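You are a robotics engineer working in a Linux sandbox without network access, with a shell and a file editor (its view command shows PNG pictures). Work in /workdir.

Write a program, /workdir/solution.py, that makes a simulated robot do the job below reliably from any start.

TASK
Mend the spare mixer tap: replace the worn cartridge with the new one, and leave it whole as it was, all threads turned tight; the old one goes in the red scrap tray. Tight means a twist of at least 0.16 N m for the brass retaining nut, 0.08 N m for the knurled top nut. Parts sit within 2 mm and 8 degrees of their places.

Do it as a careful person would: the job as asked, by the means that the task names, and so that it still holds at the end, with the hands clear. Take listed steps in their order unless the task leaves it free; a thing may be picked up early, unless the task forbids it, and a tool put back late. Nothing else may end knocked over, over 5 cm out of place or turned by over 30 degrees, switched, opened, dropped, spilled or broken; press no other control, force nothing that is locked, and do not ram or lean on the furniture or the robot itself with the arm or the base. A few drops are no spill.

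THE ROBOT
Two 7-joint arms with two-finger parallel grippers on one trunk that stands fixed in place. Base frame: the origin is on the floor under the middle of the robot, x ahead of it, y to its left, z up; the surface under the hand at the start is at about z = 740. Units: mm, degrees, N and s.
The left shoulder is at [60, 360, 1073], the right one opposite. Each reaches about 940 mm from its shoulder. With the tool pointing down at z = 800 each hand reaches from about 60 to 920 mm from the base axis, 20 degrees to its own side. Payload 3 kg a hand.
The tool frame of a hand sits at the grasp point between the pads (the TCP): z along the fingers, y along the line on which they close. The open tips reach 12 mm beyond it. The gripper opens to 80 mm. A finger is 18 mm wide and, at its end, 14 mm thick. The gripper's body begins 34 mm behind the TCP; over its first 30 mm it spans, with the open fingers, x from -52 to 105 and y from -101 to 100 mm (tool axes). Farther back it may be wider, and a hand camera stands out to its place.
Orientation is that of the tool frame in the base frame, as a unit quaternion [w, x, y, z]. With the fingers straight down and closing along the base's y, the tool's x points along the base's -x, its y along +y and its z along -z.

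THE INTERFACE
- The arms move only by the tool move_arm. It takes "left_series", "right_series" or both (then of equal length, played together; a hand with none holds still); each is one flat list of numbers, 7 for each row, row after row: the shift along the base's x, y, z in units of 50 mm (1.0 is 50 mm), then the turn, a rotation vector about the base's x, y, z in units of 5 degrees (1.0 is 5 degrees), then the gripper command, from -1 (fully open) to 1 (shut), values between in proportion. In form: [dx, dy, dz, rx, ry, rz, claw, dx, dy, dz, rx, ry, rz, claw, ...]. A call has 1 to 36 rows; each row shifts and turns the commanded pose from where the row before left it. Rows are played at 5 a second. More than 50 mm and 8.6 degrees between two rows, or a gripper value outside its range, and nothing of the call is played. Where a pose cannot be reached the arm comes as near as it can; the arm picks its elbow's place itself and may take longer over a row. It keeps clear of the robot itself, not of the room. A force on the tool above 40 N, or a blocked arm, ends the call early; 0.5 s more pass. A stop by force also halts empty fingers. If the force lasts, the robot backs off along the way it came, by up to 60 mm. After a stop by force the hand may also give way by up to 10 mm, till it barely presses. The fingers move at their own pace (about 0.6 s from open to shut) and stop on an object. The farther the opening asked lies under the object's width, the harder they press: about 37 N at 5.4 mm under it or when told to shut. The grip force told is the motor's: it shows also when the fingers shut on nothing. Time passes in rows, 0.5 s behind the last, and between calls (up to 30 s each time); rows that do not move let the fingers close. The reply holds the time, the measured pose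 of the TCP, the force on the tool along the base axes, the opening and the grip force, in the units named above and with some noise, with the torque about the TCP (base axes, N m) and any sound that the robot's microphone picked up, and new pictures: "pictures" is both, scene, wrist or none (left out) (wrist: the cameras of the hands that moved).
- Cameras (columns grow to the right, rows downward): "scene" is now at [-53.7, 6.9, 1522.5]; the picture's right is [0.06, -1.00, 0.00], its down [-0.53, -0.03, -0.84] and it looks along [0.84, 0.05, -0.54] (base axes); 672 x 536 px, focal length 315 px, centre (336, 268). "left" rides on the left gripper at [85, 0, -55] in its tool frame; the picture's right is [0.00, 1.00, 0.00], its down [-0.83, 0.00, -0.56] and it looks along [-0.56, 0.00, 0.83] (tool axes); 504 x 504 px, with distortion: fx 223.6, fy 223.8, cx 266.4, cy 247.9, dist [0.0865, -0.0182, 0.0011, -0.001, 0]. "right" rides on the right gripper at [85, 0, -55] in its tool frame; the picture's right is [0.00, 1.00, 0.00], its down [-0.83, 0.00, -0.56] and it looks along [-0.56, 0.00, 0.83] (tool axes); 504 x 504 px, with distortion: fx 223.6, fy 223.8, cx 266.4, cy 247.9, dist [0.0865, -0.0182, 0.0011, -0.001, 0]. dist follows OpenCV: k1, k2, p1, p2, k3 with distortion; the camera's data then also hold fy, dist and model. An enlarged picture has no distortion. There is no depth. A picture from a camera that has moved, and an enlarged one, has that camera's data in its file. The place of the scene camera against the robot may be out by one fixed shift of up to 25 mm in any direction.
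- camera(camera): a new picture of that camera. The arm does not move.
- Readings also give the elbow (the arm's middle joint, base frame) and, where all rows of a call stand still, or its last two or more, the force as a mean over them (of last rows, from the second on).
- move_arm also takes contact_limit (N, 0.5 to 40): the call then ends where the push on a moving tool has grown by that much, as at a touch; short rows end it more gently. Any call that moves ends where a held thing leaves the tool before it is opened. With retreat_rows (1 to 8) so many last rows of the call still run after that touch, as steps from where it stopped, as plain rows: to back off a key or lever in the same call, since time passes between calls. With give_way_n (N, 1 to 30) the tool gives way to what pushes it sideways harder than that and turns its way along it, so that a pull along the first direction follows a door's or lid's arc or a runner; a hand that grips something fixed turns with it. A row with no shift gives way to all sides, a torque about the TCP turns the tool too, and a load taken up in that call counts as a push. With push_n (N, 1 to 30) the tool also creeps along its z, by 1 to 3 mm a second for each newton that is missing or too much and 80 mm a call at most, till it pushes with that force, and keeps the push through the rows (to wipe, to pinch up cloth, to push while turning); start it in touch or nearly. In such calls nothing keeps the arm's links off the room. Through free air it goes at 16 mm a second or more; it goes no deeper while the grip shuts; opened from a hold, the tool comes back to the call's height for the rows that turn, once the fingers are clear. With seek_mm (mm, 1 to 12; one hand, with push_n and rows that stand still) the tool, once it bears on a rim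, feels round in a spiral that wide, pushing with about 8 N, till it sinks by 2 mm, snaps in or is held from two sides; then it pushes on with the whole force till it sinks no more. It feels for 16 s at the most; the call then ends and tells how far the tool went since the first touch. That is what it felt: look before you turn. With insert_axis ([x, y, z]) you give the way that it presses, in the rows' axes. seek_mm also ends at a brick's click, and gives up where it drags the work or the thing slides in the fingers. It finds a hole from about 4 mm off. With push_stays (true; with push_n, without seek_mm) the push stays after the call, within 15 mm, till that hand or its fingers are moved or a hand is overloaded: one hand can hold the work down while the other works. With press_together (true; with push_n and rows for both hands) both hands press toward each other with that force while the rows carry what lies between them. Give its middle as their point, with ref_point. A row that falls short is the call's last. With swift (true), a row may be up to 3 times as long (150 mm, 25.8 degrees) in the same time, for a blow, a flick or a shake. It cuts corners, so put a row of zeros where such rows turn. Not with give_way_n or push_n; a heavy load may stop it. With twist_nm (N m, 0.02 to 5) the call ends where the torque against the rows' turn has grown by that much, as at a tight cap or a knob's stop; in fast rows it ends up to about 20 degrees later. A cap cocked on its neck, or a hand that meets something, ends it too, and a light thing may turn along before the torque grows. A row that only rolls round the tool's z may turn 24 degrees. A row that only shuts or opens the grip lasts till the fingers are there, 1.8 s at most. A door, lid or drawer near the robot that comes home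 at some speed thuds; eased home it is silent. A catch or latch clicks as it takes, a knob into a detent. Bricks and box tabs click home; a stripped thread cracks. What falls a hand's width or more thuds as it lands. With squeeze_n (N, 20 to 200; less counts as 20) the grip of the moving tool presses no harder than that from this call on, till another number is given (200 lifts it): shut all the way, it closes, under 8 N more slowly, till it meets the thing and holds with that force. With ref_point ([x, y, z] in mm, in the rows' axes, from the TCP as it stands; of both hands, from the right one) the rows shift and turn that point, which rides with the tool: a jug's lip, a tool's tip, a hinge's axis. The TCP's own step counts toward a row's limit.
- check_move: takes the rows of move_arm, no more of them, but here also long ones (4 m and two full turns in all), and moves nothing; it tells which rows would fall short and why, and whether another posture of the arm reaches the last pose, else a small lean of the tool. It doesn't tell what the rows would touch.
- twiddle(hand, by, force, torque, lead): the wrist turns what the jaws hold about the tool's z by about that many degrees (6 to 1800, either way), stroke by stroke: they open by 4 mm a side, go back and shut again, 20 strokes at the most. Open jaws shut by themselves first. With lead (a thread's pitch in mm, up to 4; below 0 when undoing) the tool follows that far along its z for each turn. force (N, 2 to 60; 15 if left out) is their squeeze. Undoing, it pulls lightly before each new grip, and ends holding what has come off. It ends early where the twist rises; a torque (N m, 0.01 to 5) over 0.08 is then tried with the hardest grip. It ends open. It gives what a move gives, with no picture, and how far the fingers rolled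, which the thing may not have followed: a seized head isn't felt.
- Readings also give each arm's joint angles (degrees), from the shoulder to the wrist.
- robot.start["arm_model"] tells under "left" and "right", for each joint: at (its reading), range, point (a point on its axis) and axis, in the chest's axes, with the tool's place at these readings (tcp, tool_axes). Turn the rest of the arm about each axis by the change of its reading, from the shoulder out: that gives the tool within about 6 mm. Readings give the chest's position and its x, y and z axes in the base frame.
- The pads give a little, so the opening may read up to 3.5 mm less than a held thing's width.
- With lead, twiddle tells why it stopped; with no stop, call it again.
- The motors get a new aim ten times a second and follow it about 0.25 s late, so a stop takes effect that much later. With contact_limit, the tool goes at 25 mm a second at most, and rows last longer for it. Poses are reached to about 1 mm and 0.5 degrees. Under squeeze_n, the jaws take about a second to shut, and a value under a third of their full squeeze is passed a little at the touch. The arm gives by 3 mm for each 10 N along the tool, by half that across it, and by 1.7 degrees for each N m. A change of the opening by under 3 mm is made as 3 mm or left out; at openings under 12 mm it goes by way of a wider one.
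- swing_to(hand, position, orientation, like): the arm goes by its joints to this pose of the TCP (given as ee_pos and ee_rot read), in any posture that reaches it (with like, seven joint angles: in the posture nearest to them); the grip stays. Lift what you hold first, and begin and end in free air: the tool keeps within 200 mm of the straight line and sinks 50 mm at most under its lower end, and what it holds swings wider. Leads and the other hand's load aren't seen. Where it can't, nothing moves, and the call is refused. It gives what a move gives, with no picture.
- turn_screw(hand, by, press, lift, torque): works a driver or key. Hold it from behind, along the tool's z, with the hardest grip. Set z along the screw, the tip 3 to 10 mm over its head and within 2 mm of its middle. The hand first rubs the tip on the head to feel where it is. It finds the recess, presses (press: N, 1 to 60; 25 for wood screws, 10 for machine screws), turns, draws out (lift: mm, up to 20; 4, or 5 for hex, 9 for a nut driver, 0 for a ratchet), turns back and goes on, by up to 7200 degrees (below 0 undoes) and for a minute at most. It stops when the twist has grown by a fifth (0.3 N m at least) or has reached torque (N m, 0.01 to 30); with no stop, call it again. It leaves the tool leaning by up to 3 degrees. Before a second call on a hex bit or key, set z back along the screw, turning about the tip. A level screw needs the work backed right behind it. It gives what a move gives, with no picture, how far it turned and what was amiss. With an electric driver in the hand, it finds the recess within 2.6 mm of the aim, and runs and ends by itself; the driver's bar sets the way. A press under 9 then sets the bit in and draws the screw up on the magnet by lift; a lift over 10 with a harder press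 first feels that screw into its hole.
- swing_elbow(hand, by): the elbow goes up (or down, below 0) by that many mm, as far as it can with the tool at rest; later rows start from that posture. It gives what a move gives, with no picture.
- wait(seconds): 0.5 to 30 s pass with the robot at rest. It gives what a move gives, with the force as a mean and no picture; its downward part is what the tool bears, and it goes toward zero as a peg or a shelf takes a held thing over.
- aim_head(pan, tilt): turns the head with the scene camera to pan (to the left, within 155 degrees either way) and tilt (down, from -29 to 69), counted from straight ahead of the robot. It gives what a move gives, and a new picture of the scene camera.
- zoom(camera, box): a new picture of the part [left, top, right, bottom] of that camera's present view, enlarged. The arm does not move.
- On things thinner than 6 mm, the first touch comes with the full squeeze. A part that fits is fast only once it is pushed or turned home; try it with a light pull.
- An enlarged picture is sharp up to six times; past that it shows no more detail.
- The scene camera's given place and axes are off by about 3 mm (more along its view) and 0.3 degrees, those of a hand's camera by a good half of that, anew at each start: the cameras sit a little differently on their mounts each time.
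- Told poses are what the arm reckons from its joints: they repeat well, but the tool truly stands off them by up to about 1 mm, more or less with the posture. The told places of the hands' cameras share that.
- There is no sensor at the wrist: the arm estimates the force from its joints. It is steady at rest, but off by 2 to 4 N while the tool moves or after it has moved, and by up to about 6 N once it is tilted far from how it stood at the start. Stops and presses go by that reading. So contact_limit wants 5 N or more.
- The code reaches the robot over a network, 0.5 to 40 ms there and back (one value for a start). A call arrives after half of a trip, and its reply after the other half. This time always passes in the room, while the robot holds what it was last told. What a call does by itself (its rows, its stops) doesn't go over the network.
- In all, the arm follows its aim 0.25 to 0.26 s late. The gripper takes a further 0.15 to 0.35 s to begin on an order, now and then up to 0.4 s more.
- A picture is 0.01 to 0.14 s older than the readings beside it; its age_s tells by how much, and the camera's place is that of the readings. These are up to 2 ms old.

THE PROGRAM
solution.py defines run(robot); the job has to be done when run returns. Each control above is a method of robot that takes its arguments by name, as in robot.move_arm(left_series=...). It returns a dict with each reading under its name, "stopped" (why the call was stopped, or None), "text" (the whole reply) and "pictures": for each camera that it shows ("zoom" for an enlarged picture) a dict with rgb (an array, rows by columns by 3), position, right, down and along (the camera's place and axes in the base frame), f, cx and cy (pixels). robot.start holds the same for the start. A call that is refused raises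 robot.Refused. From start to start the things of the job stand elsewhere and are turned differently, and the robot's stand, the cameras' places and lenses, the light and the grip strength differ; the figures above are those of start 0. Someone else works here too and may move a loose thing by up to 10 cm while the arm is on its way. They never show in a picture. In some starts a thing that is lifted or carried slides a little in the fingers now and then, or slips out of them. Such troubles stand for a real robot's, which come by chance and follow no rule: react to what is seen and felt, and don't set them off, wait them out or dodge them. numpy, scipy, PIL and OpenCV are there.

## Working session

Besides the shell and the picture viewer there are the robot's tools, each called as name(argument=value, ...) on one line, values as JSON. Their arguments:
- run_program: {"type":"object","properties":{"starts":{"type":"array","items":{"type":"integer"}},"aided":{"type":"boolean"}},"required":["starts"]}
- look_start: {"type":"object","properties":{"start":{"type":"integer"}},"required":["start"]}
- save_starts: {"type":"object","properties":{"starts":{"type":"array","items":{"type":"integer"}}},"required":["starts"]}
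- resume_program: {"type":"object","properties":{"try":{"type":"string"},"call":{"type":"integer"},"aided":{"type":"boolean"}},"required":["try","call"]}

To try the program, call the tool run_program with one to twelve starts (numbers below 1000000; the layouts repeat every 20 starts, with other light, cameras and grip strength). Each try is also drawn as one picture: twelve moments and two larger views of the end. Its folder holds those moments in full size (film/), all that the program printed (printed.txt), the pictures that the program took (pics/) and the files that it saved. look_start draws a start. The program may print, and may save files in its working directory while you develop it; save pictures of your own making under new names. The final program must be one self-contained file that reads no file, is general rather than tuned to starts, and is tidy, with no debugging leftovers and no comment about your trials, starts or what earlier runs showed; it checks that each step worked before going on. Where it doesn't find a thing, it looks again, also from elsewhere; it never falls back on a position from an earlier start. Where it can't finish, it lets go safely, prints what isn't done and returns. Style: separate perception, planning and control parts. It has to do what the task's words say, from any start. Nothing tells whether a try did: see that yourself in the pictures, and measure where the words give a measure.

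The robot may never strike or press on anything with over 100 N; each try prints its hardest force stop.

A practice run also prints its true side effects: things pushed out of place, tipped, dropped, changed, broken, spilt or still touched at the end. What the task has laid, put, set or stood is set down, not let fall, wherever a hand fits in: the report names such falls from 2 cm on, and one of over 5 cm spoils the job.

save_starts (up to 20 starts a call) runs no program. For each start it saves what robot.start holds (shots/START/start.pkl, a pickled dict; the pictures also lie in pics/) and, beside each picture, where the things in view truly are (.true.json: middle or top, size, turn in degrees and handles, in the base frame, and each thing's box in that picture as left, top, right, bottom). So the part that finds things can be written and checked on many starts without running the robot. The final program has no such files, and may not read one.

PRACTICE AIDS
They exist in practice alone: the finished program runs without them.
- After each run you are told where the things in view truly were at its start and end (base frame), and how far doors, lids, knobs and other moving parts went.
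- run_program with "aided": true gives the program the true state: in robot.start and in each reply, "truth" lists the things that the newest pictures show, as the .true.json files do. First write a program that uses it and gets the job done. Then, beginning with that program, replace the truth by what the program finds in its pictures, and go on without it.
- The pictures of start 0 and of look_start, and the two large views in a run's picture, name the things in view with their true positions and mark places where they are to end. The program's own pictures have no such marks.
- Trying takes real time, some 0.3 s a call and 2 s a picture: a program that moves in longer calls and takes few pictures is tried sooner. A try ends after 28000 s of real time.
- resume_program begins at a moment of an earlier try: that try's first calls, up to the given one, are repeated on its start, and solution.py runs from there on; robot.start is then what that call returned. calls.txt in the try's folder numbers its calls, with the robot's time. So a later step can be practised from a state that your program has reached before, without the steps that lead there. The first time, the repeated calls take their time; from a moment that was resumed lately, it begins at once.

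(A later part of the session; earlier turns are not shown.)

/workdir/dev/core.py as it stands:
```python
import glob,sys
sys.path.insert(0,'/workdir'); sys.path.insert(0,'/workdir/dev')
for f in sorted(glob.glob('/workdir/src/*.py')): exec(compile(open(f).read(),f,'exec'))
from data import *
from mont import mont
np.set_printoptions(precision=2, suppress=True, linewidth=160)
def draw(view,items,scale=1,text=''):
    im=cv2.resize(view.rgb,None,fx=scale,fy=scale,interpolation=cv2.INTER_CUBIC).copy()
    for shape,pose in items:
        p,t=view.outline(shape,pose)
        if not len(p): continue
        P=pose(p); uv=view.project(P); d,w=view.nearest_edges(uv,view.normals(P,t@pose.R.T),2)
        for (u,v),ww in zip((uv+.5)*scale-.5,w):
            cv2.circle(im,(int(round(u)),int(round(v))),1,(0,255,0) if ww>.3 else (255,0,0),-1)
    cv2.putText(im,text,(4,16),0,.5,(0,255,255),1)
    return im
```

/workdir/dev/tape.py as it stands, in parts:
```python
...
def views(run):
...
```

```bash
cd /workdir && cat src/10_head.py src/40_view.py src/50_fit.py; cat dev/wrap.py
```

```text
"""Replace the cartridge of the spare mixer tap.

Perception fits three-dimensional edge models of the parts to the hand cameras' pictures.
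Planning picks arms, grips, resting places and paths. Control moves the arms and feels for
contact. The job at the end of the file strings these together and checks every step.
Lengths are in mm, angles in degrees, forces in N and torques in N m.
"""
import functools
import itertools
from collections import Counter
from contextlib import suppress
from dataclasses import dataclass, field

import cv2
import numpy as np
from scipy.spatial import KDTree
from scipy.spatial.transform import Rotation

X, Y, Z = np.eye(3)


class Trouble(Exception):
    """A step did not work out."""


class OutOfReach(Trouble):
    """An arm fell short of a pose."""


class Lost(Trouble):
    """A part is gone from the place where it should be."""

    def __init__(self, part, place, how):
        super().__init__(f"the {part.name} {how}")
        self.part, self.place = part, place


# ======================================================================== geometry

def turn(axis, degrees):
    return Rotation.from_rotvec(np.asarray(axis, float) * degrees, degrees=True).as_matrix()


def rotvec(matrix):
    return Rotation.from_matrix(matrix).as_rotvec(degrees=True)


def norm(vector):
    return float(np.linalg.norm(vector))


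def unit(vectors):
    vectors = np.asarray(vectors, float)
    return vectors / np.maximum(np.linalg.norm(vectors, axis=-1, keepdims=True), 1e-9)


def wrap(angle, period=360.0):
    return (angle + period / 2) % period - period / 2


def level_distance(a, b):
    return norm((np.asarray(a) - b)[:2])


def angle_between(a, b):
    return float(np.degrees(np.arccos(np.clip(unit(a) @ unit(b), -1, 1))))


class Pose:
    """A place p and an orientation R. Poses compose with @ and map points when called."""

    def __init__(self, p=(0, 0, 0), R=np.eye(3)):
        self.p, self.R = np.array(p, float), np.array(R, float)

    def __call__(self, points):
        return np.asarray(points, float) @ self.R.T + self.p

    def __matmul__(self, other):
        return Pose(self(other.p), self.R @ other.R)

    def inverse(self):
        return Pose(-self.p @ self.R, self.R.T)

    def shifted(self, by):
        return Pose(self.p + by, self.R)

    def at_height(self, z):
        return Pose([self.p[0], self.p[1], z], self.R)

    @property
    def yaw(self):
        return float(np.degrees(np.arctan2(-self.R[0, 1], self.R[1, 1])))

    @property
    def tilt(self):
        return angle_between(self.R[:, 2], Z)


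def moved(pose, twist):
    """The pose after a shift and a turn, given as six numbers in the base frame."""
    return Pose(pose.p + twist[:3], turn(twist[3:], 1) @ pose.R)


def twist_between(start, end):
    return np.r_[end.p - start.p, rotvec(end.R @ start.R.T)]


def upright(p, yaw=0.0):
    return Pose(p, turn(Z, yaw))


def fingers_down(p, yaw=0.0, pitch=0.0):
    """A tool pose; a positive pitch swings the fingers away from the camera's side."""
    return Pose(p, turn(Z, yaw) @ turn(Y, 180 - pitch))


# ======================================================================== perception: pictures

def sample(image, uv):
    """Bilinear values of an image at an array of (column, row) places; zero outside it."""
    flat = uv.reshape(-1, 2).astype(np.float32)
    count = len(flat)
    grid = np.vstack([flat, np.zeros((-count % 1024, 2), np.float32)]).reshape(-1, 1024, 2)
    values = cv2.remap(image, grid, None, cv2.INTER_LINEAR)
    return values.reshape(-1, *image.shape[2:])[:count].reshape(uv.shape[:-1] + image.shape[2:])


class View:
    """An enlarged picture with its camera's pose and what of the robot stands before it."""

    def __init__(self, picture, camera, blocker):
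        self.f, self.centre = picture["f"], np.array([picture["cx"], picture["cy"]]) - 0.5
        self.rgb, self.camera, self.blocker = np.asarray(picture["rgb"], np.uint8), camera, blocker
        self.middle = np.array(self.rgb.shape[1::-1]) / 2
        self._tensor, self._fields = None, {}

    def project(self, points):
        local = (points - self.camera.p) @ self.camera.R
        return self.f * local[..., :2] / np.maximum(local[..., 2:], 1e-3) + self.centre

    def on_level(self, uv, z):
        """Where the sight line through a pixel meets the level z."""
        ray = self.camera.R @ np.r_[(np.asarray(uv) - self.centre) / self.f, 1]
        return self.camera.p + ray * (z - self.camera.p[2]) / ray[2]

    def shows(self, points):
        uv = self.project(points)
        return ((uv > 3) & (uv < 2 * self.middle - 4)).all(-1)

    def pixels_per_mm(self, point):
        return self.f / max((point - self.camera.p) @ self.camera.R[:, 2], 20.0)

    def normals(self, points, tangents):
        along = unit(self.project(points + 0.2 * tangents) - self.project(points))
        return np.c_[-along[:, 1], along[:, 0]]

    @property
    def tensor(self):
        """Colour contrast per pixel: its strength, and the cosine and sine of twice its direction."""
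        if self._tensor is None:
            image = cv2.GaussianBlur(np.log(self.rgb.astype(np.float32) + 40), (0, 0), 1.1)
            gx, gy = (cv2.Scharr(image, cv2.CV_32F, *order) / 32 for order in ((1, 0), (0, 1)))
            cos, sin = (gx * gx - gy * gy).mean(2), (2 * gx * gy).mean(2)
            power = np.hypot(cos, sin) + 1e-12
            self._tensor = np.dstack([np.sqrt(power), cos / power, sin / power]).astype(np.float32)
            self._tensor[..., 0] /= max(0.012, 5 * float(np.percentile(self._tensor[..., 0], 40)))
        return self._tensor

    def erase(self, shape, pose):
        """Disregard the edges that a known thing accounts for."""
        points, tangents = self.outline(shape, pose)
        for ends in zip(*(self.project(pose(points + side * tangents)).round().astype(int).tolist() for side in (1.5, -1.5))):
            cv2.line(self.tensor, *ends, (0, 0, 0), 6)

    def field(self, blur):
        """Thinned edges, smeared over `blur` pixels, as vectors of twice their direction."""
        if blur not in self._fields:
            strength = np.ascontiguousarray(self.tensor[..., 0])
            angle = np.arctan2(self.tensor[..., 2], self.tensor[..., 1]) / 2
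            step = np.dstack([np.cos(angle), np.sin(angle)])
            uv = np.dstack(np.meshgrid(np.arange(strength.shape[1]), np.arange(strength.shape[0])))
            ridge = (strength >= sample(strength, uv + step)) & (strength > sample(strength, uv - step))
            edges = self.tensor[..., 1:] * (ridge * edge_weight(strength))[..., None]
            smear = cv2.GaussianBlur(edges, (0, 0), blur) * blur * 2.5
            self._fields[blur] = (smear / np.maximum(1, np.linalg.norm(smear, axis=2))[..., None]).astype(np.float32)
        return self._fields[blur]

    def outline(self, shape, pose, stride=1):
        """The edges of a shape at this pose that the picture should show."""
        points, tangents = shape.seen_from(pose.inverse()(self.camera.p), stride)
        shown = self.shows(pose(points)) & ~self.blocker.hides(pose(points), self.camera.p)
        return points[shown], tangents[shown]

    def nearest_edges(self, uv, normals, window):
        """Distance along each normal to the nearest like-directed edge, and how clear that is."""
        offsets = np.arange(-window - 1, window + 1.01, 1.0)
        found = sample(self.tensor, uv[:, None] + normals[:, None] * offsets[:, None])
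        before, here, after = found[:, :-2, 0], found[:, 1:-1, 0], found[:, 2:, 0]
        aligned = (found[:, 1:-1, 1:] * doubled(normals)[:, None]).sum(-1) > 0.75
        weight = ((here >= before) & (here > after) & aligned) * edge_weight(here)
        place = offsets[1:-1] + np.clip(0.5 * (after - before) / np.maximum(2 * here - before - after, 1e-6), -1, 1)
        best = (weight * np.exp(-(place / window) ** 2)).argmax(1)
        rows = np.arange(len(uv))
        return place[rows, best], weight[rows, best]


def edge_weight(strength):
    return np.clip((strength - 0.35) / 0.65, 0, 1)


def doubled(normals):
    return np.c_[normals[:, 0] ** 2 - normals[:, 1] ** 2, 2 * normals[:, 0] * normals[:, 1]]


# ======================================================================== perception: fitting

SHIFT_X, SHIFT_Y, SHIFT_Z, TURN_X, TURN_Y, TURN_Z = np.eye(6)
SHIFTS, ANYHOW = [SHIFT_X, SHIFT_Y, SHIFT_Z], np.eye(6)
CLEAR, SURE, FAIR, LIKELY, FAINT = 0.72, 0.62, 0.55, 0.45, 0.33


@dataclass
class Fit:
    """A pose, how many edge points the pictures should show there, and the share of them that they do show."""
    pose: Pose
    score: float
    count: int = 0

    @property
    def evidence(self):
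        return (self.score - 0.25) * self.count


def best(*fits):
    return max(fits, key=lambda fit: fit.evidence)


def edge_offsets(view, pose, outline, window):
    """For each edge point: its offset from the picture's edge, that edge's clarity, and how the pose moves it."""
    points = pose(outline[0])
    uv, normals = view.project(points), view.normals(points, outline[1] @ pose.R.T)
    offsets, weights = view.nearest_edges(uv, normals, window)
    slope = np.stack([((view.project(points + 0.1 * axis) - uv) * normals).sum(1) / 0.1 for axis in (X, Y, Z)], 1)
    return offsets, weights, np.c_[slope, np.radians(np.cross(points - pose.p, slope))]


def refine(views, shape, pose, freedoms, slack=1.5):
    """Pull the shape's edges onto those of the pictures, starting up to `slack` mm off."""
    freedoms = np.array(freedoms, float).reshape(-1, 6)
    for stage, share in enumerate((1.0, 1.0, 0.7, 0.5, 0.35, 0.25, 0.0, 0.0)):
        if stage % 4 == 0:
            outlines = [(view, view.outline(shape, pose)) for view in views]
            outlines = [(view, outline) for view, outline in outlines if len(outline[0]) > 12]
        if not outlines:
            return Fit(pose, 0.0)
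        normal, right, agreement = 0.5 * np.eye(len(freedoms)), np.zeros(len(freedoms)), []
        for view, outline in outlines:
            scale = view.pixels_per_mm(pose(outline[0].mean(0)))
            window = round(max(3, max(share * slack, 0.4) * scale))
            offsets, weights, slope = edge_offsets(view, pose, outline, window)
            agreement.append(weights * (np.abs(offsets) < max(1.2, 0.3 * scale)))
            weights = weights / (1 + (2.5 * offsets / window) ** 2)
            slope = slope @ freedoms.T
            normal += slope.T @ (slope * weights[:, None])
            right += slope.T @ (offsets * weights)
        pose = moved(pose, np.linalg.solve(normal, right) @ freedoms)
    agreement = np.concatenate(agreement)
    return Fit(pose, float(agreement.mean()), len(agreement))


def steps(span, step):
    count = int(np.ceil(span / step))
    return np.linspace(-span, span, 2 * count + 1)


def rough_scores(view, shape, pose, shifts, step):
    """How well the outline, shifted by each of `shifts`, lies on the picture's smeared edges."""
    points, tangents = view.outline(shape, pose, int(np.clip(len(shape.points) // 160, 2, 6)))
    if len(points) < 12:
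        return np.zeros(len(shifts))
    points, tangents = pose(points), tangents @ pose.R.T
    edges = view.field(max(1.0, round(0.6 * step * view.pixels_per_mm(points.mean(0)))))
    local = view.camera.inverse()(points).astype(np.float32) + (shifts @ view.camera.R).astype(np.float32)[:, None]
    found = sample(edges, local[..., :2] * (np.float32(view.f) / local[..., 2:]) + view.centre.astype(np.float32))
    return found.reshape(len(shifts), -1) @ doubled(view.normals(points, tangents)).ravel() / (len(points) + 30)


def search(views, shape, guesses, spans, freedoms, step=1.5, keep=3):
    """The best fit within `spans` (three vectors, or fewer) of any of the guessed poses."""
    grids = [np.outer(steps(norm(span), step), unit(span)) for span in spans]
    shifts = np.array([sum(shift) for shift in itertools.product(*grids)])
    found = []
    for guess in guesses:
        scores = sum(rough_scores(view, shape, guess, shifts, step) for view in views)
        for _ in range(keep):
            top = scores.argmax()
            found.append(Fit(guess.shifted(shifts[top]), scores[top]))
            scores[np.linalg.norm(shifts - shifts[top], axis=1) < 1.8 * step] = -1
    found.sort(key=lambda fit: -fit.score)
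    return best(*(refine(views, shape, fit.pose, freedoms, step) for fit in found[:keep]))

# ---- development wrapper
import pickle, time, traceback, os
np.set_printoptions(precision=2, suppress=True, linewidth=200)
_LOG=None; _REPLAY=None; _HOOK=None
def L(*a):
    print(*a,file=_LOG); _LOG.flush()
def PS(p): return 'None' if p is None else f'{p.p} yaw {p.yaw:.1f} tilt {min(p.tilt,180-p.tilt):.1f}'
class _Robot:
    def __init__(s,r):
        s.r=r; s.Refused=r.Refused; s.n=0; s.tape=[]; s.old=[]; s.start=r.start
        if _REPLAY:
            d,n=_REPLAY; T=pickle.load(open(f'/workdir/runs/{d}/tape.pkl','rb')); s.start=T[0]; s.old=T[1:n+1]
        s.tape.append(s.start)
    def __getattr__(s,name):
        def f(**k):
            if s.old:
                nm,kk,r=s.old.pop(0); assert nm==name,(s.n,nm,name)
                if name=='zoom':
                    z=dict(r['pictures']['zoom']); z['rgb']=cv2.imdecode(z['rgb'],1); r=dict(r,pictures={'zoom':z})
            else: r=getattr(s.r,name)(**k)
            s.n+=1
            if name=='zoom':
                z=dict(r['pictures']['zoom']); z['rgb']=cv2.imencode('.png',np.asarray(z['rgb'],np.uint8))[1]; s.tape.append((name,k,dict(r,pictures={'zoom':z})))
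                View.count=s.n; View.truth=r.get('truth')
                return r
            s.tape.append((name,k,r))
            if name in('check_move','camera'):
                if 'every row' not in r['text']: L(' ',s.n,name,r['text'][:200])
                return r
            sides=[x for x in('left','right') if x+'_series' in k or k.get('hand')==x] or s.sides; s.sides=sides
            for h in sides:
                q=Pose(r[h+'_ee_pos'],Rotation.from_quat(np.roll(r[h+'_ee_rot'],-1)).as_matrix())
                extra=[l[:110] for l in r['text'].split('\n') if not l.startswith(('left_','right_','clock','chest','head pan','left joints','right joints','stops so'))]
                L(f'  {s.n} {name[:4]} {h[0]} n{len(k.get(h+"_series",[]))//7}',{a:b for a,b in k.items() if 'series' not in a and a!='seconds'} or '','t',r['clock'],PS(q),'q7',r[h+'_joint angles'][-1],'F',r[h+'_ft_force'],'Tz',r[h+'_torque'][2],'w',r[h+'_width'],'g',r[h+'_grip_force'],extra or '')
            return r
        return f
_vi=View.__init__
def _init(s,*a):
    _vi(s,*a); s.n=View.count
View.__init__=_init
_k=[0]
def _draw(view,shape,pose,text):
    im=view.rgb.copy(); p,t=view.outline(shape,pose)
    if len(p):
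        P=pose(p); uv=view.project(P); d,w=view.nearest_edges(uv,view.normals(P,t@pose.R.T),2)
        for (u,v),ww in zip(uv,w): cv2.circle(im,(int(round(u)),int(round(v))),1,(0,255,0) if ww>.3 else (255,0,0),-1)
    cv2.putText(im,text,(4,498),0,.5,(0,255,255),1); _k[0]+=1
    cv2.imwrite(f'o{view.n:03d}_{_k[0]:03d}.jpg',im[...,::-1])
_search=search
def search(views,shape,guesses,*a,**k):
    import sys
    t=time.process_time(); f=_search(views,shape,guesses,*a,**k); who=sys._getframe(1).f_code.co_name+'<'+sys._getframe(2).f_code.co_name
    L(f'    #{views[0].n} {who} score {f.score:.2f}',PS(f.pose),f'({len(guesses)} guesses {time.process_time()-t:.1f}s)')
    _draw(views[0],shape,f.pose,f'{who} {f.score:.2f}'); return f
def _trace(cls,name):
    fn=getattr(cls,name)
    def g(s,*a,**k):
        tag=name+' '+' '.join(getattr(x,'name',getattr(x,'side',getattr(x,'__name__',''))) for x in a)
        if name not in('check_load','find_tap','inspect','measure','fetch','park','choose_grip','choose_rest','take','examine'): L('>',tag)
        if _HOOK: _HOOK(s,name,a)
        try: r=fn(s,*a,**k)
        except Trouble as e: 
            if not hasattr(e,'told'): e.told=1; L('!',tag,e)
            raise
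        if name=='check_load': L('   = held',a[0].load.name,a[0].load_pose.p,rotvec(turn(Y,180)@a[0].load_pose.R))
        if name=='inspect' and a[0] in s.bench.fitted: L('   = seat',a[0].name,PS(s.bench.fitted[a[0]]),'tap',PS(s.bench.tap))
        if name=='choose_grip': L('   = grip',r[0].side,PS(r[1].tool),'spin, lean',np.round(grip_angles(r[1].tool.inverse()@r[1].target)),'open',r[1].opening)
        if name=='examine': L('   = examined',a[1],round(r.score,2),PS(r.pose),round(r.pose.tilt))
        return r
    g.__name__=name; setattr(cls,name,g)
for _n,_f in list(vars(Job).items()):
    if callable(_f) and _n not in('__init__','travel','run','other','attempt','rest','get_ready','can_travel','close_view','look_out','nearest'): _trace(Job,_n)
_put=put_on
def put_on(arm,goal):
    try: _put(arm,goal)
    finally: L('   = put',arm.pose.p-goal.p)
_run=run
def run(robot):
    global _LOG
    _LOG=open('log.txt','w'); r=_Robot(robot)
    try: _run(r)
    except Exception: e=traceback.format_exc(); L(e); print(e[-300:])
    finally: pickle.dump(r.tape,open('tape.pkl','wb'))
```

```bash
cd /workdir && cat src/60_plan.py
```

```text
# ======================================================================== planning: the room that things take

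TABLE_GUESS, TABLE_DEPTH = 740.0, 460.0     # its height till it is measured, and how far before or behind the tap it is searched


def sheet(x, y, z, spacing=8.0):
    return np.array(list(itertools.product(steps(x, spacing), steps(y, spacing), [z])))


def tube(radius, low, high):
    return Shape(6.0).rings(*[(radius, z) for z in np.linspace(low, high, 16)]).points


def rim(x, y, z):
    return Shape(4.0).loop((x, y, z), (-x, y, z), (-x, -y, z), (x, -y, z)).points


TAP_POINTS = np.vstack([sheet(*PLATE, PLATE_TOP), tube(24, PLATE_TOP, TAP_RIM), SPOUT(tube(12, 26, 108))])
LEAFLET_POINTS = (Pose(LEAFLET * X, turn(Y, -55)) @ Pose(160 * X))(sheet(160, 200, 0, 14))


@dataclass
class Bench:
    """What is known of the things on the table. A part that is carried is in none of the tables."""
    tap: Pose = None
    tray: Pose = None
    holder: Pose = None
    fitted: dict = field(default_factory=lambda: dict(ASSEMBLED))     # part -> pose in the tap's frame
    loose: dict = field(default_factory=dict)       # part -> pose in the base frame
    lost: dict = field(default_factory=dict)        # part -> where it was last
    strays: set = field(default_factory=set)        # loose parts that were lost and have just been found
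    taken: list = field(default_factory=list)       # places where something unknown was in the way
    overviews: list = field(default_factory=list)

    @property
    def table(self):
        return self.tap.p[2] if self.tap else TABLE_GUESS

    def forget(self, part):
        for table in (self.fitted, self.loose, self.lost):
            table.pop(part, None)

    def lose(self, part, place):
        self.forget(part)
        self.lost[part] = place

    def in_tray(self, part, margin=0.0):
        room = np.add((72, 56, 50), margin)
        return part in self.loose and (np.abs(self.tray.inverse()(self.loose[part](part.centroid))) < room).all()

    def is_home(self, part):
        askew = part.period >= 180 and abs(wrap(self.fitted[part].yaw, part.period)) > 6.0
        return self.fitted[part].p[2] < part.seat + part.proud and not askew

    def is_in_the_way(self, part):
        return self.in_tray(part, 40) or level_distance(self.loose[part].p, self.tap.p) < 130

    def points(self, without=None):
        """Points on the outside of everything that stands on the table."""
        poses = {**{part: self.tap @ pose for part, pose in self.fitted.items()}, **self.loose}
        return np.vstack([self.tap(TAP_POINTS), self.tap(LEAFLET_POINTS), self.tray(TRAY_SHAPE.points),
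                          self.holder.at_height(self.table)(rim(54, 69, 18)),
                          *(pose(part.shape.points[::3]) for part, pose in poses.items() if part is not without)])

    def heights(self, points, margin):
        """For each point, the top of the highest thing within `margin` of it as seen from above."""
        def cells(places):
            return tuple(np.clip(places[:, :2] / 4 + (0, 250), 0, 499).astype(int).T)
        things, relief = self.points(), np.full((500, 500), self.table)
        np.maximum.at(relief, cells(things), things[:, 2])
        return cv2.dilate(relief, cv2.getStructuringElement(cv2.MORPH_ELLIPSE, (margin // 4 * 2 + 1,) * 2))[cells(points)]

    def expected_changes(self):
        """Sets of points on the parts where they stood at first, and where they have been put since."""
        first = [(part, self.tap @ pose) for part, pose in ASSEMBLED.items()] + [(NEW, self.holder)]
        return [pose(part.shape.points) for part, pose in (*first, *self.loose.items())]


def hand_boxes(opening):
    """The fingers, the gripper's body, its camera and the wrist, in the tool's frame."""
    return np.array([*finger_boxes(opening), ((-24, 24), (-101, 101), (-90, -34)), ((-52, 0), (-30, 30), (-90, -45)),
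                     ((0, 109), (-22, 22), (-90, -60)), ((-55, 55), (-55, 55), (-280, -90))])


@functools.cache
def hand_points(opening):
    shape = Shape(8.0)
    for box in hand_boxes(opening):
        shape.box(*box)
    return shape.points


def hull(arm):
    points = hand_points(round(arm.width))
    return np.vstack([points, arm.load_pose(arm.load.shape.points[::5])]) if arm.load else points


def has_room(tool, opening, things, floor):
    """Whether the hand can come straight along its axis to this pose. The fingertips may go down to the floor."""
    points, boxes = hand_points(opening), hand_boxes(opening)
    if (tool(points)[:, 2] < floor + np.where(points[:, 2] > 0, -1.5, 3)).any():
        return False
    low = boxes[..., 0] - (1.5, 2.5, np.inf)
    high = np.minimum(boxes[..., 1] + (1.5, 2.5, 2.5), (np.inf, np.inf, FINGER_TIPS - 1.5))
    local = tool.inverse()(things)[:, None]
    return not ((local > low) & (local < high)).all(-1).any()


# ======================================================================== planning: paths and viewpoints

WRIST, REACH = -210 * Z, 797.0      # the wrist in the tool's frame, and how far it gets from the shoulder
OVER_TAP = 204.0                    # height of the TCP over the tap's foot at which every held part clears the tap
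HOVER = 28.0


def bearing(arm, point):
    return float(np.degrees(np.arctan2(*(point - arm.shoulder)[1::-1])))


def heading(arm, tool):
    """The hand's yaw, counted from the middle of the wrist's range."""
    return wrap(tool.yaw - arm.wrist_range.mean())


def overreach(arm, pose):
    return max(0.0, norm(pose(WRIST) - arm.shoulder) - REACH)


def unfitness(bench, arm):
    """What speaks against an arm's working on the tap: that it does not reach it, and then how far off the spare is."""
    return max(5.0, overreach(arm, fingers_down(bench.tap(TAP_RIM * Z)))), level_distance(arm.shoulder, bench.holder.p)


def within_reach(arm, pose):
    """The pose, drawn toward the shoulder as far as need be."""
    while overreach(arm, pose):
        pose = pose.shifted(10 * unit((arm.shoulder - pose.p) * [1, 1, 0]))
    return pose


def line(start, end, step, turn_step=8.0):
    twist = twist_between(start, end)
    count = int(np.ceil(max(norm(twist[:3]) / step, norm(twist[3:]) / turn_step) - 1e-3))
    return [moved(start, twist * (k + 1) / count) for k in range(count)]


def way_out(bench, arm, pose):
    """A leaning hand's pose, drawn back till nothing stands over it. A load is kept low meanwhile."""
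    if pose.tilt > 170:
        return pose
    back = unit(-pose.R[:, 2] * (1, 1, 0.25 if arm.load else 1))
    points = pose(hull(arm)) + np.outer(np.arange(0, 130, 10), back)[:, None]
    covered = (points[..., 2] < bench.heights(np.vstack(points), 4).reshape(len(points), -1)).any(1)
    return pose.shifted(10 * np.argmin([*covered[:-1], False]) * back)


def plan_route(bench, arm, goal):
    """Corners of a path that goes out, up, over everything, and down. On a long way it allows for a part
    that stands where none is known, and a wide turn goes by way of straight ahead."""
    start, end = way_out(bench, arm, arm.aim), way_out(bench, arm, goal)
    corners, swing = [start, end], heading(arm, end) - heading(arm, start)
    if abs(swing) > 150:
        corners.insert(1, fingers_down((start.p + end.p) / 2, start.yaw + swing / 2))
    way = [start] + [pose for a, b in zip(corners, corners[1:]) for pose in line(a, b, 15)]
    points = np.vstack([pose.at_height(0)(hull(arm)) for pose in way])
    floor = np.maximum(bench.heights(points, 16), bench.table + NEW.height * (level_distance(start.p, end.p) > 60))
    height = 10 + (floor - points[:, 2]).max()
    return [start, *(corner.at_height(max(height, corner.p[2])) for corner in corners), end, goal]


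def rest_pose(arm, *busy):
    """Where an idle hand waits; that is farther out while the other one is busy nearby."""
    pose = fingers_down([420, arm.sign * 420, 1090])
    return pose.shifted([-80, arm.sign * 280, 0]) if any(level_distance(pose.p, place) < 280 for place in busy) else pose


def survey_poses(arm):
    return [fingers_down([x, arm.sign * y, z], pitch=pitch) for x, y, z, pitch in
            ((660, 250, 1120, 10), (600, 420, 1100, 15), (700, 180, 1150, 25), (560, 250, 1100, 0))]


def lookout_poses(bench, arm):
    """Poses from which an arm sees its side of the tap and of the table before it."""
    return [within_reach(arm, bench.tap @ fingers_down([x, arm.sign * y, 380], pitch=pitch))
            for x, y, pitch in ((-260, 170, -25), (-120, 200, -10))]


def close_viewpoints(bench, place, variant):
    """Two poses from which a place is seen from either side, and from above if it is behind the tap."""
    x, y, z = bench.tap.inverse()(place)
    over = np.array([min(x + np.clip(x + 30, 0, 80), LEAFLET), y, max(OVER_TAP + 10, z + 100)])
    return [bench.tap @ fingers_down(over + side * (60 * Y + 20 * (-1) ** variant * X)) for side in (1, -1)]


def places_to_search(bench, sightings, last):
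    """Where a lost part may lie: where the pictures have changed most, and then where they show little."""
    places, sightings = [], [s for s in sightings if abs(bench.tap.inverse()(s[1])[0]) < TABLE_DEPTH]
    while sightings and len(places) < 4:
        groups = [[s for s in sightings if level_distance(s[1], place) < 45] for _, place in sightings]
        weights, members = zip(*max(groups, key=lambda group: sum(weight ** 2 for weight, _ in group)))
        places.append(np.average(members, 0, np.square(weights)))
        sightings = [s for s in sightings if not any(s[1] is member for member in members)]
    hidden = [last, bench.holder.p, *(pose.p for pose in bench.loose.values()), *bench.tap(45 * np.array([X, -X, Y, -Y]))]
    hidden = [np.r_[place[:2], bench.table + 35] for place in hidden] + [bench.tap((TAP_RIM + 15) * Z)]
    return places + sorted(hidden, key=lambda place: level_distance(place, last))[:5]


# ======================================================================== planning: grips and resting places

STEEPEST = 55.0      # the hand's greatest pitch when it puts something down


@dataclass
class Grip:
    """A tool pose for taking a part that stands at `target`, and the jaws' opening on the way there."""
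    part: Part
    target: Pose
    tool: Pose
    opening: float

    def standoff(self, gap):
        """The tool pose straight behind the grip from which the fingertips are `gap` short of the part."""
        points = self.tool.inverse()(self.target(self.part.shape.points))
        return self.tool @ Pose((points[np.abs(points[:, 0]) < 30, 2].min() - FINGER_TIPS - gap) * Z)


def grip_on(part, target, spin=0.0, lean=0.0, depth=None, slack=20.0, by_body=False):
    """A grip across the part's waist, or a cartridge's body, which lies `depth` beyond the TCP.
    Without these figures it is the working grip."""
    waist, width = CARTRIDGE_BODY if by_body else (part.waist, part.width)
    depth = part.grip - part.waist if depth is None else depth
    return Grip(part, target, target @ fingers_down(waist * Z, spin, lean) @ Pose(-depth * Z), width + slack)


def grip_angles(load_pose):
    """The spin and the lean of the grip in which a part is held."""
    return load_pose.inverse().yaw, float(np.degrees(np.arctan2(-load_pose.R[0, 2], -load_pose.R[2, 2])))


def rest_pitch(part, lean):
    """The hand's pitch at which a part held at this lean stands upright, or else lies on its side or its head."""
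    if part in CARTRIDGES:
        return lean - 90 * np.sign(lean) * (abs(lean) > (45 if part is WORN else STEEPEST + 10))
    return wrap(lean, 180) if abs(lean) > 100 else lean


def stagger(part):
    """The angle between the closing lines of two hands that hold a part from either end."""
    return min(90.0, 2 * np.degrees(np.arctan2(18, part.width)) + 24)


def fitting_yaw(arm, spin):
    """The hand's yaw against the tap's at which its load, held with this spin, goes on."""
    return wrap(spin + 20 * arm.sign, arm.load.period) - 20 * arm.sign if arm.load.period else 0.0


def has_working_grip(arm):
    part, (spin, lean) = arm.load, grip_angles(arm.load_pose)
    across, _, along = arm.load_pose(part.grip * Z)
    return (arm.load_seen and abs(arm.width - part.width) < 2.5 and abs(lean) < 7 and abs(across) < 4 and -2.5 < along < 4
            and arm.sign * fitting_yaw(arm, spin) <= 70)


def can_hand_over(arm):
    spin, lean = grip_angles(arm.load_pose)
    return arm.load_seen and abs(lean) > 160 and (arm.load is not LEVER or abs(wrap(spin + stagger(LEVER) / 2, 180)) < 10)


def grip_cost(bench, part, spin, lean):
    """How ill a grip suits; infinite if it cannot work."""
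    target, inverted = bench.loose[part], abs(lean) > 100
    tool = target @ fingers_down(0 * Z, spin, lean)
    if tool.tilt < 105 or abs(tool.R[2, 1]) > 0.5 or (part is LEVER and abs(wrap(spin, 180)) > 36):
        return np.inf
    misfit = wrap(spin + inverted * (part is LEVER) * stagger(part) / 2, part.flats)
    awkward = min(30, abs(wrap(spin + 180 * inverted, part.period)) / 2) if part.period else 0
    return (abs(rest_pitch(part, lean)) + 120 * (part is not WORN and rest_pitch(part, lean) != lean)
            + 0.3 * max(0, wrap(lean, 180) - 35) + (180 - tool.tilt) ** 2 / 70 + 200 * abs(tool.R[2, 1])
            + 300 * abs(misfit) / part.flats + awkward + 0.1 * abs(wrap(tool.yaw - bench.tap.yaw)))


def grip_variants(part, lean):
    """The extra cost of each way to grip at this lean, with its depth, its slack, and whether it is by the body."""
    holds = [False] * (part not in CARTRIDGES or abs(lean) <= 100) + [True] * (part in CARTRIDGES and abs(lean) >= 70)
    for shallow, depth in enumerate((4, 7, 10) if lean else (None,)):
        for (tight, slack), by_body in itertools.product(enumerate((20, 10)), holds):
            yield 12 * shallow + 30 * tight + 60 * by_body, depth, slack, by_body


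def plan_grips(bench, arms, part):
    """Arms, preferred in the given order, with unlike grips on a loose part that there is room for; the best first."""
    target, offered = bench.loose[part], []
    things = np.vstack([bench.points(without=part), target(part.shape.points[::3])])
    floor = min(bench.table + TRAY_FLOOR * bench.in_tray(part), target(part.shape.points)[:, 2].min())
    ways = [(grip_cost(bench, part, *angles), *angles) for angles in itertools.product(range(-180, 180, 5), repeat=2)]
    options = sorted((cost + 40 * rank + extra, rank, spin, lean, *variant) for cost, spin, lean in ways if cost < np.inf
                     for rank in range(len(arms)) for extra, *variant in grip_variants(part, lean))
    for _, rank, *figures in options:
        arm, grip = arms[rank], grip_on(part, target, *figures)
        if (abs(heading(arm, grip.tool) - bearing(arm, target.p)) < 138 and not overreach(arm, grip.tool)
                and all(other is not arm or norm(rotvec(tool.R @ grip.tool.R.T)) > 18 for other, tool in offered)
                and has_room(grip.tool, grip.opening, things, floor)):
            offered.append((arm, grip.tool))
            yield arm, grip


def plan_rest(bench, arm, place):
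    """Tool poses that put the load down at a place, as squarely as the hand's bulk and the arm's reach allow."""
    part, held = arm.load, arm.load_pose
    wanted = np.clip(rest_pitch(part, grip_angles(held)[1]), -STEEPEST, STEEPEST)
    if abs(wanted) < 20:
        yaws = [bench.tap.yaw, bearing(arm, place)]
    else:
        inward = -90 * arm.sign * np.sign(wanted)
        yaws = [inward, inward / 2, bearing(arm, place), -inward]
    things, stretching = bench.points(), np.arange(4, ROCKS_BACK * (part in CARTRIDGES), 4)
    for pitch, yaw in itertools.product([*np.linspace(wanted, 0, 12), *stretching], yaws):
        tool = fingers_down(0 * Z, yaw, pitch)
        tool = tool.shifted(place - np.r_[tool(held(part.middle))[:2], tool(held(part.shape.points))[:, 2].min()])
        if not overreach(arm, tool) and (not pitch or has_room(tool.shifted(2 * Z), round(arm.width), things, place[2])):
            yield tool


def settled(part, pose, floor):
    """How a part comes to rest once it is let go."""
    rocks_back = part in CARTRIDGES and pose.tilt < ROCKS_BACK
    return upright(pose.p, pose.yaw).at_height(floor) if rocks_back else squared(part, pose)


def plan_fitting(bench, arm):
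    """The held part's pose on the tap, and the tool pose for that. At full stretch the hand does not lean back."""
    part, held, (spin, lean) = arm.load, arm.load_pose, grip_angles(arm.load_pose)
    spindle = wrap(bench.fitted[NEW].yaw, 90) if part is LEVER else 0.0
    seat = upright(part.seat * Z, fitting_yaw(arm, spin) - spin + spindle / 2)
    tool = bench.tap @ seat @ held.inverse()
    if overreach(arm, tool) and tool.R[0, 2] < 0:
        tool = fingers_down(bench.tap(seat.p) - fingers_down(0 * Z, tool.yaw)(held.p), tool.yaw)
    return seat, tool


def plan_handover(bench, giver):
    """Where two hands meet face to face, so that a part that is held by its foot is taken by its top.
    That is low over the table and far from its edge, in case the part should fall."""
    meeting = Pose(bench.tap([-215, 0, 160]) * (1, 0.5, 1), turn(X, 90 * giver.sign) @ turn(Y, 180))
    taking = grip_on(giver.load, giver.load_pose, grip_angles(giver.load_pose)[0] + stagger(giver.load)).tool
    offers = [meeting @ upright(0 * Z, half_turn) @ taking.inverse() for half_turn in (0, 180)]
    return max(offers, key=lambda offer: offer.R[2, 0]), meeting


def free_spot(bench, arms, room):
    """A bare place in front of the tap that these arms reach, with `room` round it and nothing under the way there."""
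    reference = bench.tap(-170 * X)
    overviews = [view for view in bench.overviews if view.shows(reference)]
    things = KDTree(np.vstack([bench.points(), *bench.taken, *bench.lost.values()])[:, :2])
    underway = KDTree([bench.tap(-100 * X)[:2], *(pose.p[:2] for pose in bench.loose.values())])

    def cost(spot):
        crowding = room - things.query(spot[:2])[0]
        passing = 50 - underway.query(np.linspace(bench.tap.p, spot, 30)[:, :2])[0].min()
        stretch = max(level_distance(arm.shoulder, spot) for arm in arms)
        return (level_distance(spot, bench.tap.p) + 0.3 * stretch + 10 * max(0, stretch - REACH + 60)
                + 20 * max(0, crowding) + 3 * max(0, passing)
                + 1500 * min([clutter(view, spot, reference) for view in overviews], default=0))
    return min((bench.tap([x, y, 0]) for x in range(-200, -320, -30) for y in steps(330, 15)), key=cost)


def parking_place(bench, arm, *others):
    """Where the load is put down for the time being. The new cartridge, which tips easily, is stood in its tray."""
    home, arms, lean = bench.holder.p, [arm, *others], grip_angles(arm.load_pose)[1]
    if (arm.load is NEW and rest_pitch(NEW, lean) == lean
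            and all(level_distance(each.shoulder, home) < REACH + 30 for each in arms)
            and all(level_distance(place, home) > 30 for place in bench.taken)):
        return home
    return free_spot(bench, arms, 125 if abs(lean) > 20 else 82)


def scrap_place(bench, arm):
    """The place in the tray that is nearest to the arm and has room for its load, standing or lying."""
    leeway = [38, 22, 0] if abs(grip_angles(arm.load_pose)[1]) < 20 else [20, 5, 0]
    return bench.tray(np.sign(bench.tray.inverse()(arm.shoulder)) * leeway + TRAY_FLOOR * Z)


def reaches_tray(bench, arm):
    place = scrap_place(bench, arm)
    return not overreach(arm, fingers_down(place + WORN.grip * Z, bearing(arm, place), ROCKS_BACK - 4))


def split_turn(total, longest):
    """Wrist strokes that add up to `total`, each a multiple of 60 degrees so that flats are met again."""
    sixths = int(np.ceil(total / 60))
    return [60 * len(share) for share in np.array_split(range(sixths), int(np.ceil(sixths / (longest // 60))))]
```

```bash
cd /workdir && cat dev/tape.py dev/strays.py dev/s1.py dev/s3.py; grep -n "examined \[33[0-9]" -B14 runs/071_start413/log.txt | head -50
```

```text
"""views of a recorded run, with the calibrated mounts"""
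from tune import *
import pickle
class FakeArm(Arm):
    def __init__(s,side,reply): s.side=side; s.reply=reply; s.load=None
def views(run):
    T=pickle.load(open(f'/workdir/runs/{run}/tape.pkl','rb')); last=T[0]; V={}; mount={}
    for h in('left','right'):
        l=T[0]['pictures'][h]; mount[h]=FakeArm(h,T[0]).pose.inverse()@Pose(l['position'],np.array([l[a] for a in('right','down','along')]).T)
    for n,(name,k,r) in enumerate(T[1:],1):
        if name!='zoom':
            if 'clock' in r: last=r
            continue
        h=k['camera']; a=FakeArm(h,last); z=dict(r['pictures']['zoom']); z['rgb']=cv2.imdecode(z['rgb'],1)
        v=View(z,a.pose@mount[h],Shape()); v.hand=a.pose; v.w=a.width; v.side=h; v.truth={t['name']:t for t in r.get('truth') or []}; v.n=n; V[n]=v
    for h in mount:
        vs=[v for v in V.values() if v.side==h]
        f=search(vs[:2],pads_shape(vs[0].w),[vs[0].hand],[7*X,7*Y,7*Z],SHIFTS,.8); m=f.pose.inverse()@vs[0].camera
        for v in vs: v.camera=v.hand@m; v.blocker=Shape().join(gripper_shape(v.w),v.hand)
    return V
"""recorded close looks at lost parts"""
import sys; sys.path.insert(0,'/workdir/dev')
from tape import *
import re,glob,os,json
from PIL import Image
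def nums(s): return [float(x) for x in re.findall(r'-?\d+\.?\d*',s)]
def pack(v): return dict(pic=dict(f=v.f,cx=v.centre[0]+.5,cy=v.centre[1]+.5,rgb=cv2.imencode('.png',v.rgb)[1]),cam=(v.camera.p,v.camera.R),hand=(v.hand.p,v.hand.R),w=v.w)
def views341():
    d='/workdir/runs/068_start341/pics/'
    def J(n):
        j=json.load(open(d+n+'.json')); j['rgb']=np.array(Image.open(d+n+'.png').convert('RGB')); return j,Pose(j['position'],np.array([j[a] for a in('right','down','along')]).T)
    j3,c3=J('003_zoom'); j4,_=J('004_zoom'); hand=fingers_down([660.4,250.1,1120.],0,10.2); told=hand.inverse()@c3
    f=search([View(j3,c3,Shape()),View(j4,c3,Shape())],pads_shape(80.1),[hand],[7*X,7*Y,7*Z],SHIFTS,.8); print(f.score); m=f.pose.inverse()@c3
    V={}
    for n,name in((86,'107'),(89,'110'),(92,'114'),(95,'117')):
        j,c=J(name+'_zoom'); h=c@told.inverse(); V[n]=View(j,h@m,Shape()); V[n].hand=h; V[n].w=66
    return V
out=[]
for d in sorted(glob.glob('/workdir/runs/*/')):
    run=d.split('/')[-2]
    if not os.path.exists(d+'log.txt') or not(os.path.exists(d+'tape.pkl') or run=='068_start341'): continue
    lines=open(d+'log.txt').read().split('\n')
    if not any('= examined' in l for l in lines): continue
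    V=None; tap=None; part=None; n=None; seen=[]; false=0
    for l in lines:
        if l.startswith('> hunt'): part=l[7:].strip()
        if '= seat' in l: a=nums(l.split('tap')[1]); tap=(a[:3],a[3])
        if l.startswith('    #'): n=int(l.split()[0][1:])
        if '= examined' in l:
            a=nums(l); place=np.array(a[:3])
            if any(p==part and level_distance(q,place)<25 and abs(s-a[3])<.08 for p,q,s in seen): continue
            if a[3]<.4:
                false+=1
                if false>2: continue
            seen.append((part,place,a[3]))
            V=V or (views341() if run=='068_start341' else views(run)); ks=sorted(V); k=ks.index(n)
            if k+1>=len(ks): continue
            out.append(dict(run=run,n=n,part=part,place=place,tap=tap,old=a[3:],views=[pack(V[ks[k]]),pack(V[ks[k+1]])]))
    print(run,len(out),flush=True)
pickle.dump(out,open('/workdir/tmp/strays.pkl','wb'))
import sys; sys.path.insert(0,'/workdir/dev')
from core import *
import pickle,time
D=pickle.load(open('/workdir/tmp/strays.pkl','rb'))
P={p.name:p for p in(WORN,NEW,BRASS_NUT,DOME,LEVER,TOP_NUT)}
def case(c):
    tap=upright(*(c['tap'] or ([2000,0,c['place'][2]-15],0))); vs=[]
    for v in c['views']:
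        w=View(dict(v['pic'],rgb=cv2.imdecode(v['pic']['rgb'],1)),Pose(*v['cam']),Shape().join(gripper_shape(v['w']),Pose(*v['hand'])))
        if level_distance(tap.p,c['place'])<190: w.erase(tap_shape({},True),tap); w.blocker.join(tap_shape({},True),tap,edges=False)
        vs.append(w)
    levels=np.add(tap.p[2],[TRAY_FLOOR/2,PLATE_TOP][:2 if level_distance(c['place'],tap.p)<140 else 1])
    return vs,P[c['part']],c['place'],levels
if __name__=='__main__':
    for i,c in enumerate(D):
        if c['part']=='lever': print(i,c['run'],c['n'],c['place'],c['old'])
    print(Counter(c['part'] for c in D))
from s1 import *
for i in [i for i,c in enumerate(D)][int(sys.argv[1])::2]:
    c=D[i]; a=case(c); t=time.process_time(); f=fit_stray(*a)
    print(i,c['part'],c['old'],'| %.2f'%f.score,f.pose.p,round(f.pose.yaw),round(f.pose.tilt),'%.1fs'%(time.process_time()-t),flush=True)
328-    #255 attempt<<genexpr> score 0.18 [472.47  16.63 754.93] yaw 5.4 tilt 89.4 (180 guesses 6.0s)
329-    #255 attempt<<genexpr> score 0.18 [497.73   3.36 809.47] yaw 3.5 tilt 6.4 (3 guesses 0.2s)
330-    #255 attempt<fit_stray score 0.24 [540.25  22.45 714.82] yaw -171.9 tilt 50.9 (618 guesses 19.2s)
331-    #255 attempt<fit_stray score 0.23 [494.74   8.64 750.65] yaw -163.3 tilt 48.6 (618 guesses 16.5s)
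332-   = examined [487.02   9.93 745.08] 0.0 [540.14  23.01 714.9 ] yaw -165.1 tilt 51.3 51
333-  259 move l n18  t 722.0 [312.3 783.5 945. ] yaw 0.9 tilt 0.2 q7 -60.1 F [-0.9, 0.8, -1.0] Tz -0.09 w 66.1 g 0.1 
334-  260 wait l n0  t 723.0 [312.3 783.5 945. ] yaw 0.9 tilt 0.3 q7 -60.1 F [-0.8, 0.8, -0.9] Tz -0.09 w 66.1 g 0.0 
335-  262 move l n3  t 724.2 [354.4 664.  943.8] yaw 1.0 tilt 0.4 q7 -33.5 F [-0.6, 2.0, -0.9] Tz -0.06 w 66.1 g 0.0 
336-  263 wait l n0  t 725.2 [354.2 664.5 943.9] yaw 0.9 tilt 0.2 q7 -34.0 F [-0.2, 1.0, -1.3] Tz -0.02 w 66.1 g 0.1 
337-    #261 attempt<<genexpr> score 0.15 [330.02 750.78 733.71] yaw 1.1 tilt 1.9 (3 guesses 0.3s)
338-    #261 attempt<<genexpr> score 0.16 [333.95 681.95 743.11] yaw 100.6 tilt 87.9 (180 guesses 5.8s)
339-    #261 attempt<<genexpr> score 0.21 [362.82 736.39 812.47] yaw -116.3 tilt 5.1 (3 guesses 0.2s)
340-    #261 attempt<fit_stray score 0.29 [338.29 705.79 720.36] yaw -99.7 tilt 42.5 (618 guesses 19.0s)
341-    #261 attempt<fit_stray score 0.45 [326.01 725.95 743.77] yaw 84.7 tilt 28.7 (618 guesses 16.1s)
342:   = examined [333.2  724.34 745.08] 0.0 [334.79 681.4  739.75] yaw 100.6 tilt 87.3 87
--
436-    #327 attempt<<genexpr> score 0.20 [487.7    3.52 809.  ] yaw 8.3 tilt 4.8 (3 guesses 0.2s)
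437-    #327 attempt<fit_stray score 0.19 [538.99  21.97 710.54] yaw -164.6 tilt 48.6 (618 guesses 17.0s)
438-    #327 attempt<fit_stray score 0.22 [490.51   7.54 757.71] yaw -171.7 tilt 50.1 (618 guesses 15.6s)
439-   = examined [486.47  10.81 745.08] 0.0 [540.77  22.67 709.49] yaw -172.3 tilt 49.6 50
440-  331 move l n18  t 1062.6 [349.9 788.  944. ] yaw 1.0 tilt 0.2 q7 -63.7 F [1.9, -0.7, 1.5] Tz -0.12 w 66.1 g 0.1 
441-  332 wait l n0  t 1063.7 [350.7 787.7 943.7] yaw 1.0 tilt 0.3 q7 -63.2 F [2.4, -0.7, -0.4] Tz -0.03 w 66.1 g 0.0 
442-  334 move l n9  t 1066.1 [ 419.2  420.  1090.2] yaw 0.2 tilt 0.3 q7 1.4 F [0.5, 0.6, 0.6] Tz -0.15 w 66.1 g 0.0 
443-  335 move l n7  t 1068.8 [312.7 666.1 944.5] yaw 0.9 tilt 0.2 q7 -29.8 F [1.0, 0.4, 0.5] Tz -0.05 w 66.1 g 0.1 
444-  336 wait l n0  t 1069.8 [312.1 666.7 944.6] yaw 0.9 tilt 0.2 q7 -29.9 F [0.9, 0.6, 0.7] Tz -0.04 w 66.1 g 0.1 
445-    #333 attempt<<genexpr> score 0.19 [320.58 727.17 732.8 ] yaw 53.0 tilt 1.1 (3 guesses 0.3s)
446-    #333 attempt<<genexpr> score 0.24 [321.31 716.68 745.23] yaw 63.0 tilt 89.8 (180 guesses 5.1s)
447-    #333 attempt<<genexpr> score 0.20 [315.79 740.95 810.36] yaw -12.5 tilt 1.3 (3 guesses 0.2s)
448-    #333 attempt<fit_stray score 0.32 [333.84 711.04 717.68] yaw 119.0 tilt 31.8 (618 guesses 17.8s)
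449-    #333 attempt<fit_stray score 0.37 [321.81 730.44 757.41] yaw 118.9 tilt 27.2 (618 guesses 16.3s)
450:   = examined [331.19 728.   745.08] 0.0 [334.76 709.24 717.03] yaw 118.0 tilt 33.8 34
--
544-    #400 attempt<<genexpr> score 0.21 [496.87   3.09 811.26] yaw 6.4 tilt 6.3 (3 guesses 0.2s)
545-    #400 attempt<fit_stray score 0.23 [542.12  24.37 702.66] yaw -169.2 tilt 50.0 (618 guesses 18.4s)
546-    #400 attempt<fit_stray score 0.25 [493.48   7.84 753.18] yaw -165.6 tilt 49.0 (618 guesses 16.3s)
547-   = examined [486.68  11.4  745.08] 0.0 [541.59  24.67 701.07] yaw -159.7 tilt 49.7 50
548-  404 move l n18  t 1401.9 [312.7 782.7 944.7] yaw 0.9 tilt 0.2 q7 -44.9 F [0.8, 0.1, 1.0] Tz -0.11 w 66.1 g 0.0 
549-  405 wait l n0  t 1402.9 [313.2 782.4 944.7] yaw 0.8 tilt 0.1 q7 -44.8 F [0.6, 0.0, 1.2] Tz -0.14 w 66.1 g 0.1 
550-  407 move l n9  t 1405.5 [ 419.1  420.6 1090.3] yaw 0.1 tilt 0.2 q7 4.5 F [0.5, 0.4, 1.4] Tz -0.11 w 66.1 g 0.2 
551-  408 move l n7  t 1408.2 [354.8 663.3 943.8] yaw 0.8 tilt 0.4 q7 -28.4 F [0.8, 0.8, 1.0] Tz 0.07 w 66.1 g 0.0 
552-  409 wait l n0  t 1409.2 [355.  663.2 943.8] yaw 0.8 tilt 0.4 q7 -28.4 F [1.1, 0.6, 1.2] Tz 0.06 w 66.1 g 0.0 
553-    #406 attempt<<genexpr> score 0.15 [314.18 731.24 731.33] yaw -2.0 tilt 1.0 (3 guesses 0.3s)
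554-    #406 attempt<<genexpr> score 0.16 [329.89 677.84 751.59] yaw 94.1 tilt 88.3 (180 guesses 5.3s)
555-    #406 attempt<<genexpr> score 0.22 [353.72 725.5  809.45] yaw -131.0 tilt 1.6 (3 guesses 0.2s)
556-    #406 attempt<fit_stray score 0.23 [330.96 713.3  726.1 ] yaw 102.6 tilt 29.8 (618 guesses 17.7s)
557-    #406 attempt<fit_stray score 0.31 [319.19 730.13 762.52] yaw 67.2 tilt 30.2 (618 guesses 14.5s)
558:   = examined [334.87 723.15 745.08] 0.0 [330.69 713.93 726.39] yaw 102.1 tilt 28.9 29
--
665-    #480 attempt<fit_stray score 0.10 [348.98  -4.25 724.49] yaw -117.5 tilt 47.6 (618 guesses 14.6s)
666-    #480 attempt<fit_stray score 0.13 [315.5   -3.14 732.17] yaw 76.8 tilt 31.5 (618 guesses 12.7s)
```

```bash
cd /workdir/dev && cat > v413.py <<'E'
import sys; sys.path.insert(0,'/workdir/dev')
from tape import *
V=views('071_start413')
ks=[k for k in sorted(V) if 190<k<270]
print(ks)
ims=[V[k].rgb for k in (261,264,333,337,406,410)]
cv2.imwrite('/workdir/tmp/m.png',np.vstack([np.hstack(ims[:3]),np.hstack(ims[3:])])[...,::-1])
E
python3 v413.py; cat ../runs/071_start413/printed.txt | tail -20
```

```text
[192, 195, 198, 202, 205, 209, 212, 215, 218, 221, 224, 227, 230, 235, 238, 242, 245, 249, 252, 255, 258, 261, 264, 267]
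Setback: the lever slipped out of the fingers
Setback: the worn cartridge does not come off
Setback: the worn cartridge slipped out of the fingers
Setback: the worn cartridge is nowhere to be seen
Setback: the worn cartridge is nowhere to be seen
Setback: the worn cartridge is nowhere to be seen
Setback: the worn cartridge is nowhere to be seen
Setback: the worn cartridge is nowhere to be seen
Setback: the worn cartridge is nowhere to be seen
Setback: the fingers shut to 47.9 mm, which is not the worn cartridge
Setback: the worn cartridge is not where it was
Setback: the fingers shut to 49.3 mm, which is not the worn cartridge
Setback: the worn cartridge is not where it was
Setback: there is no room for a hand at the worn cartridge
Setback: there is no room for a hand at the worn cartridge
Not done: scrap the worn cartridge, install the new cartridge, install the brass nut, install the dome cover, install the lever, install the top nut, recheck the lever.
```

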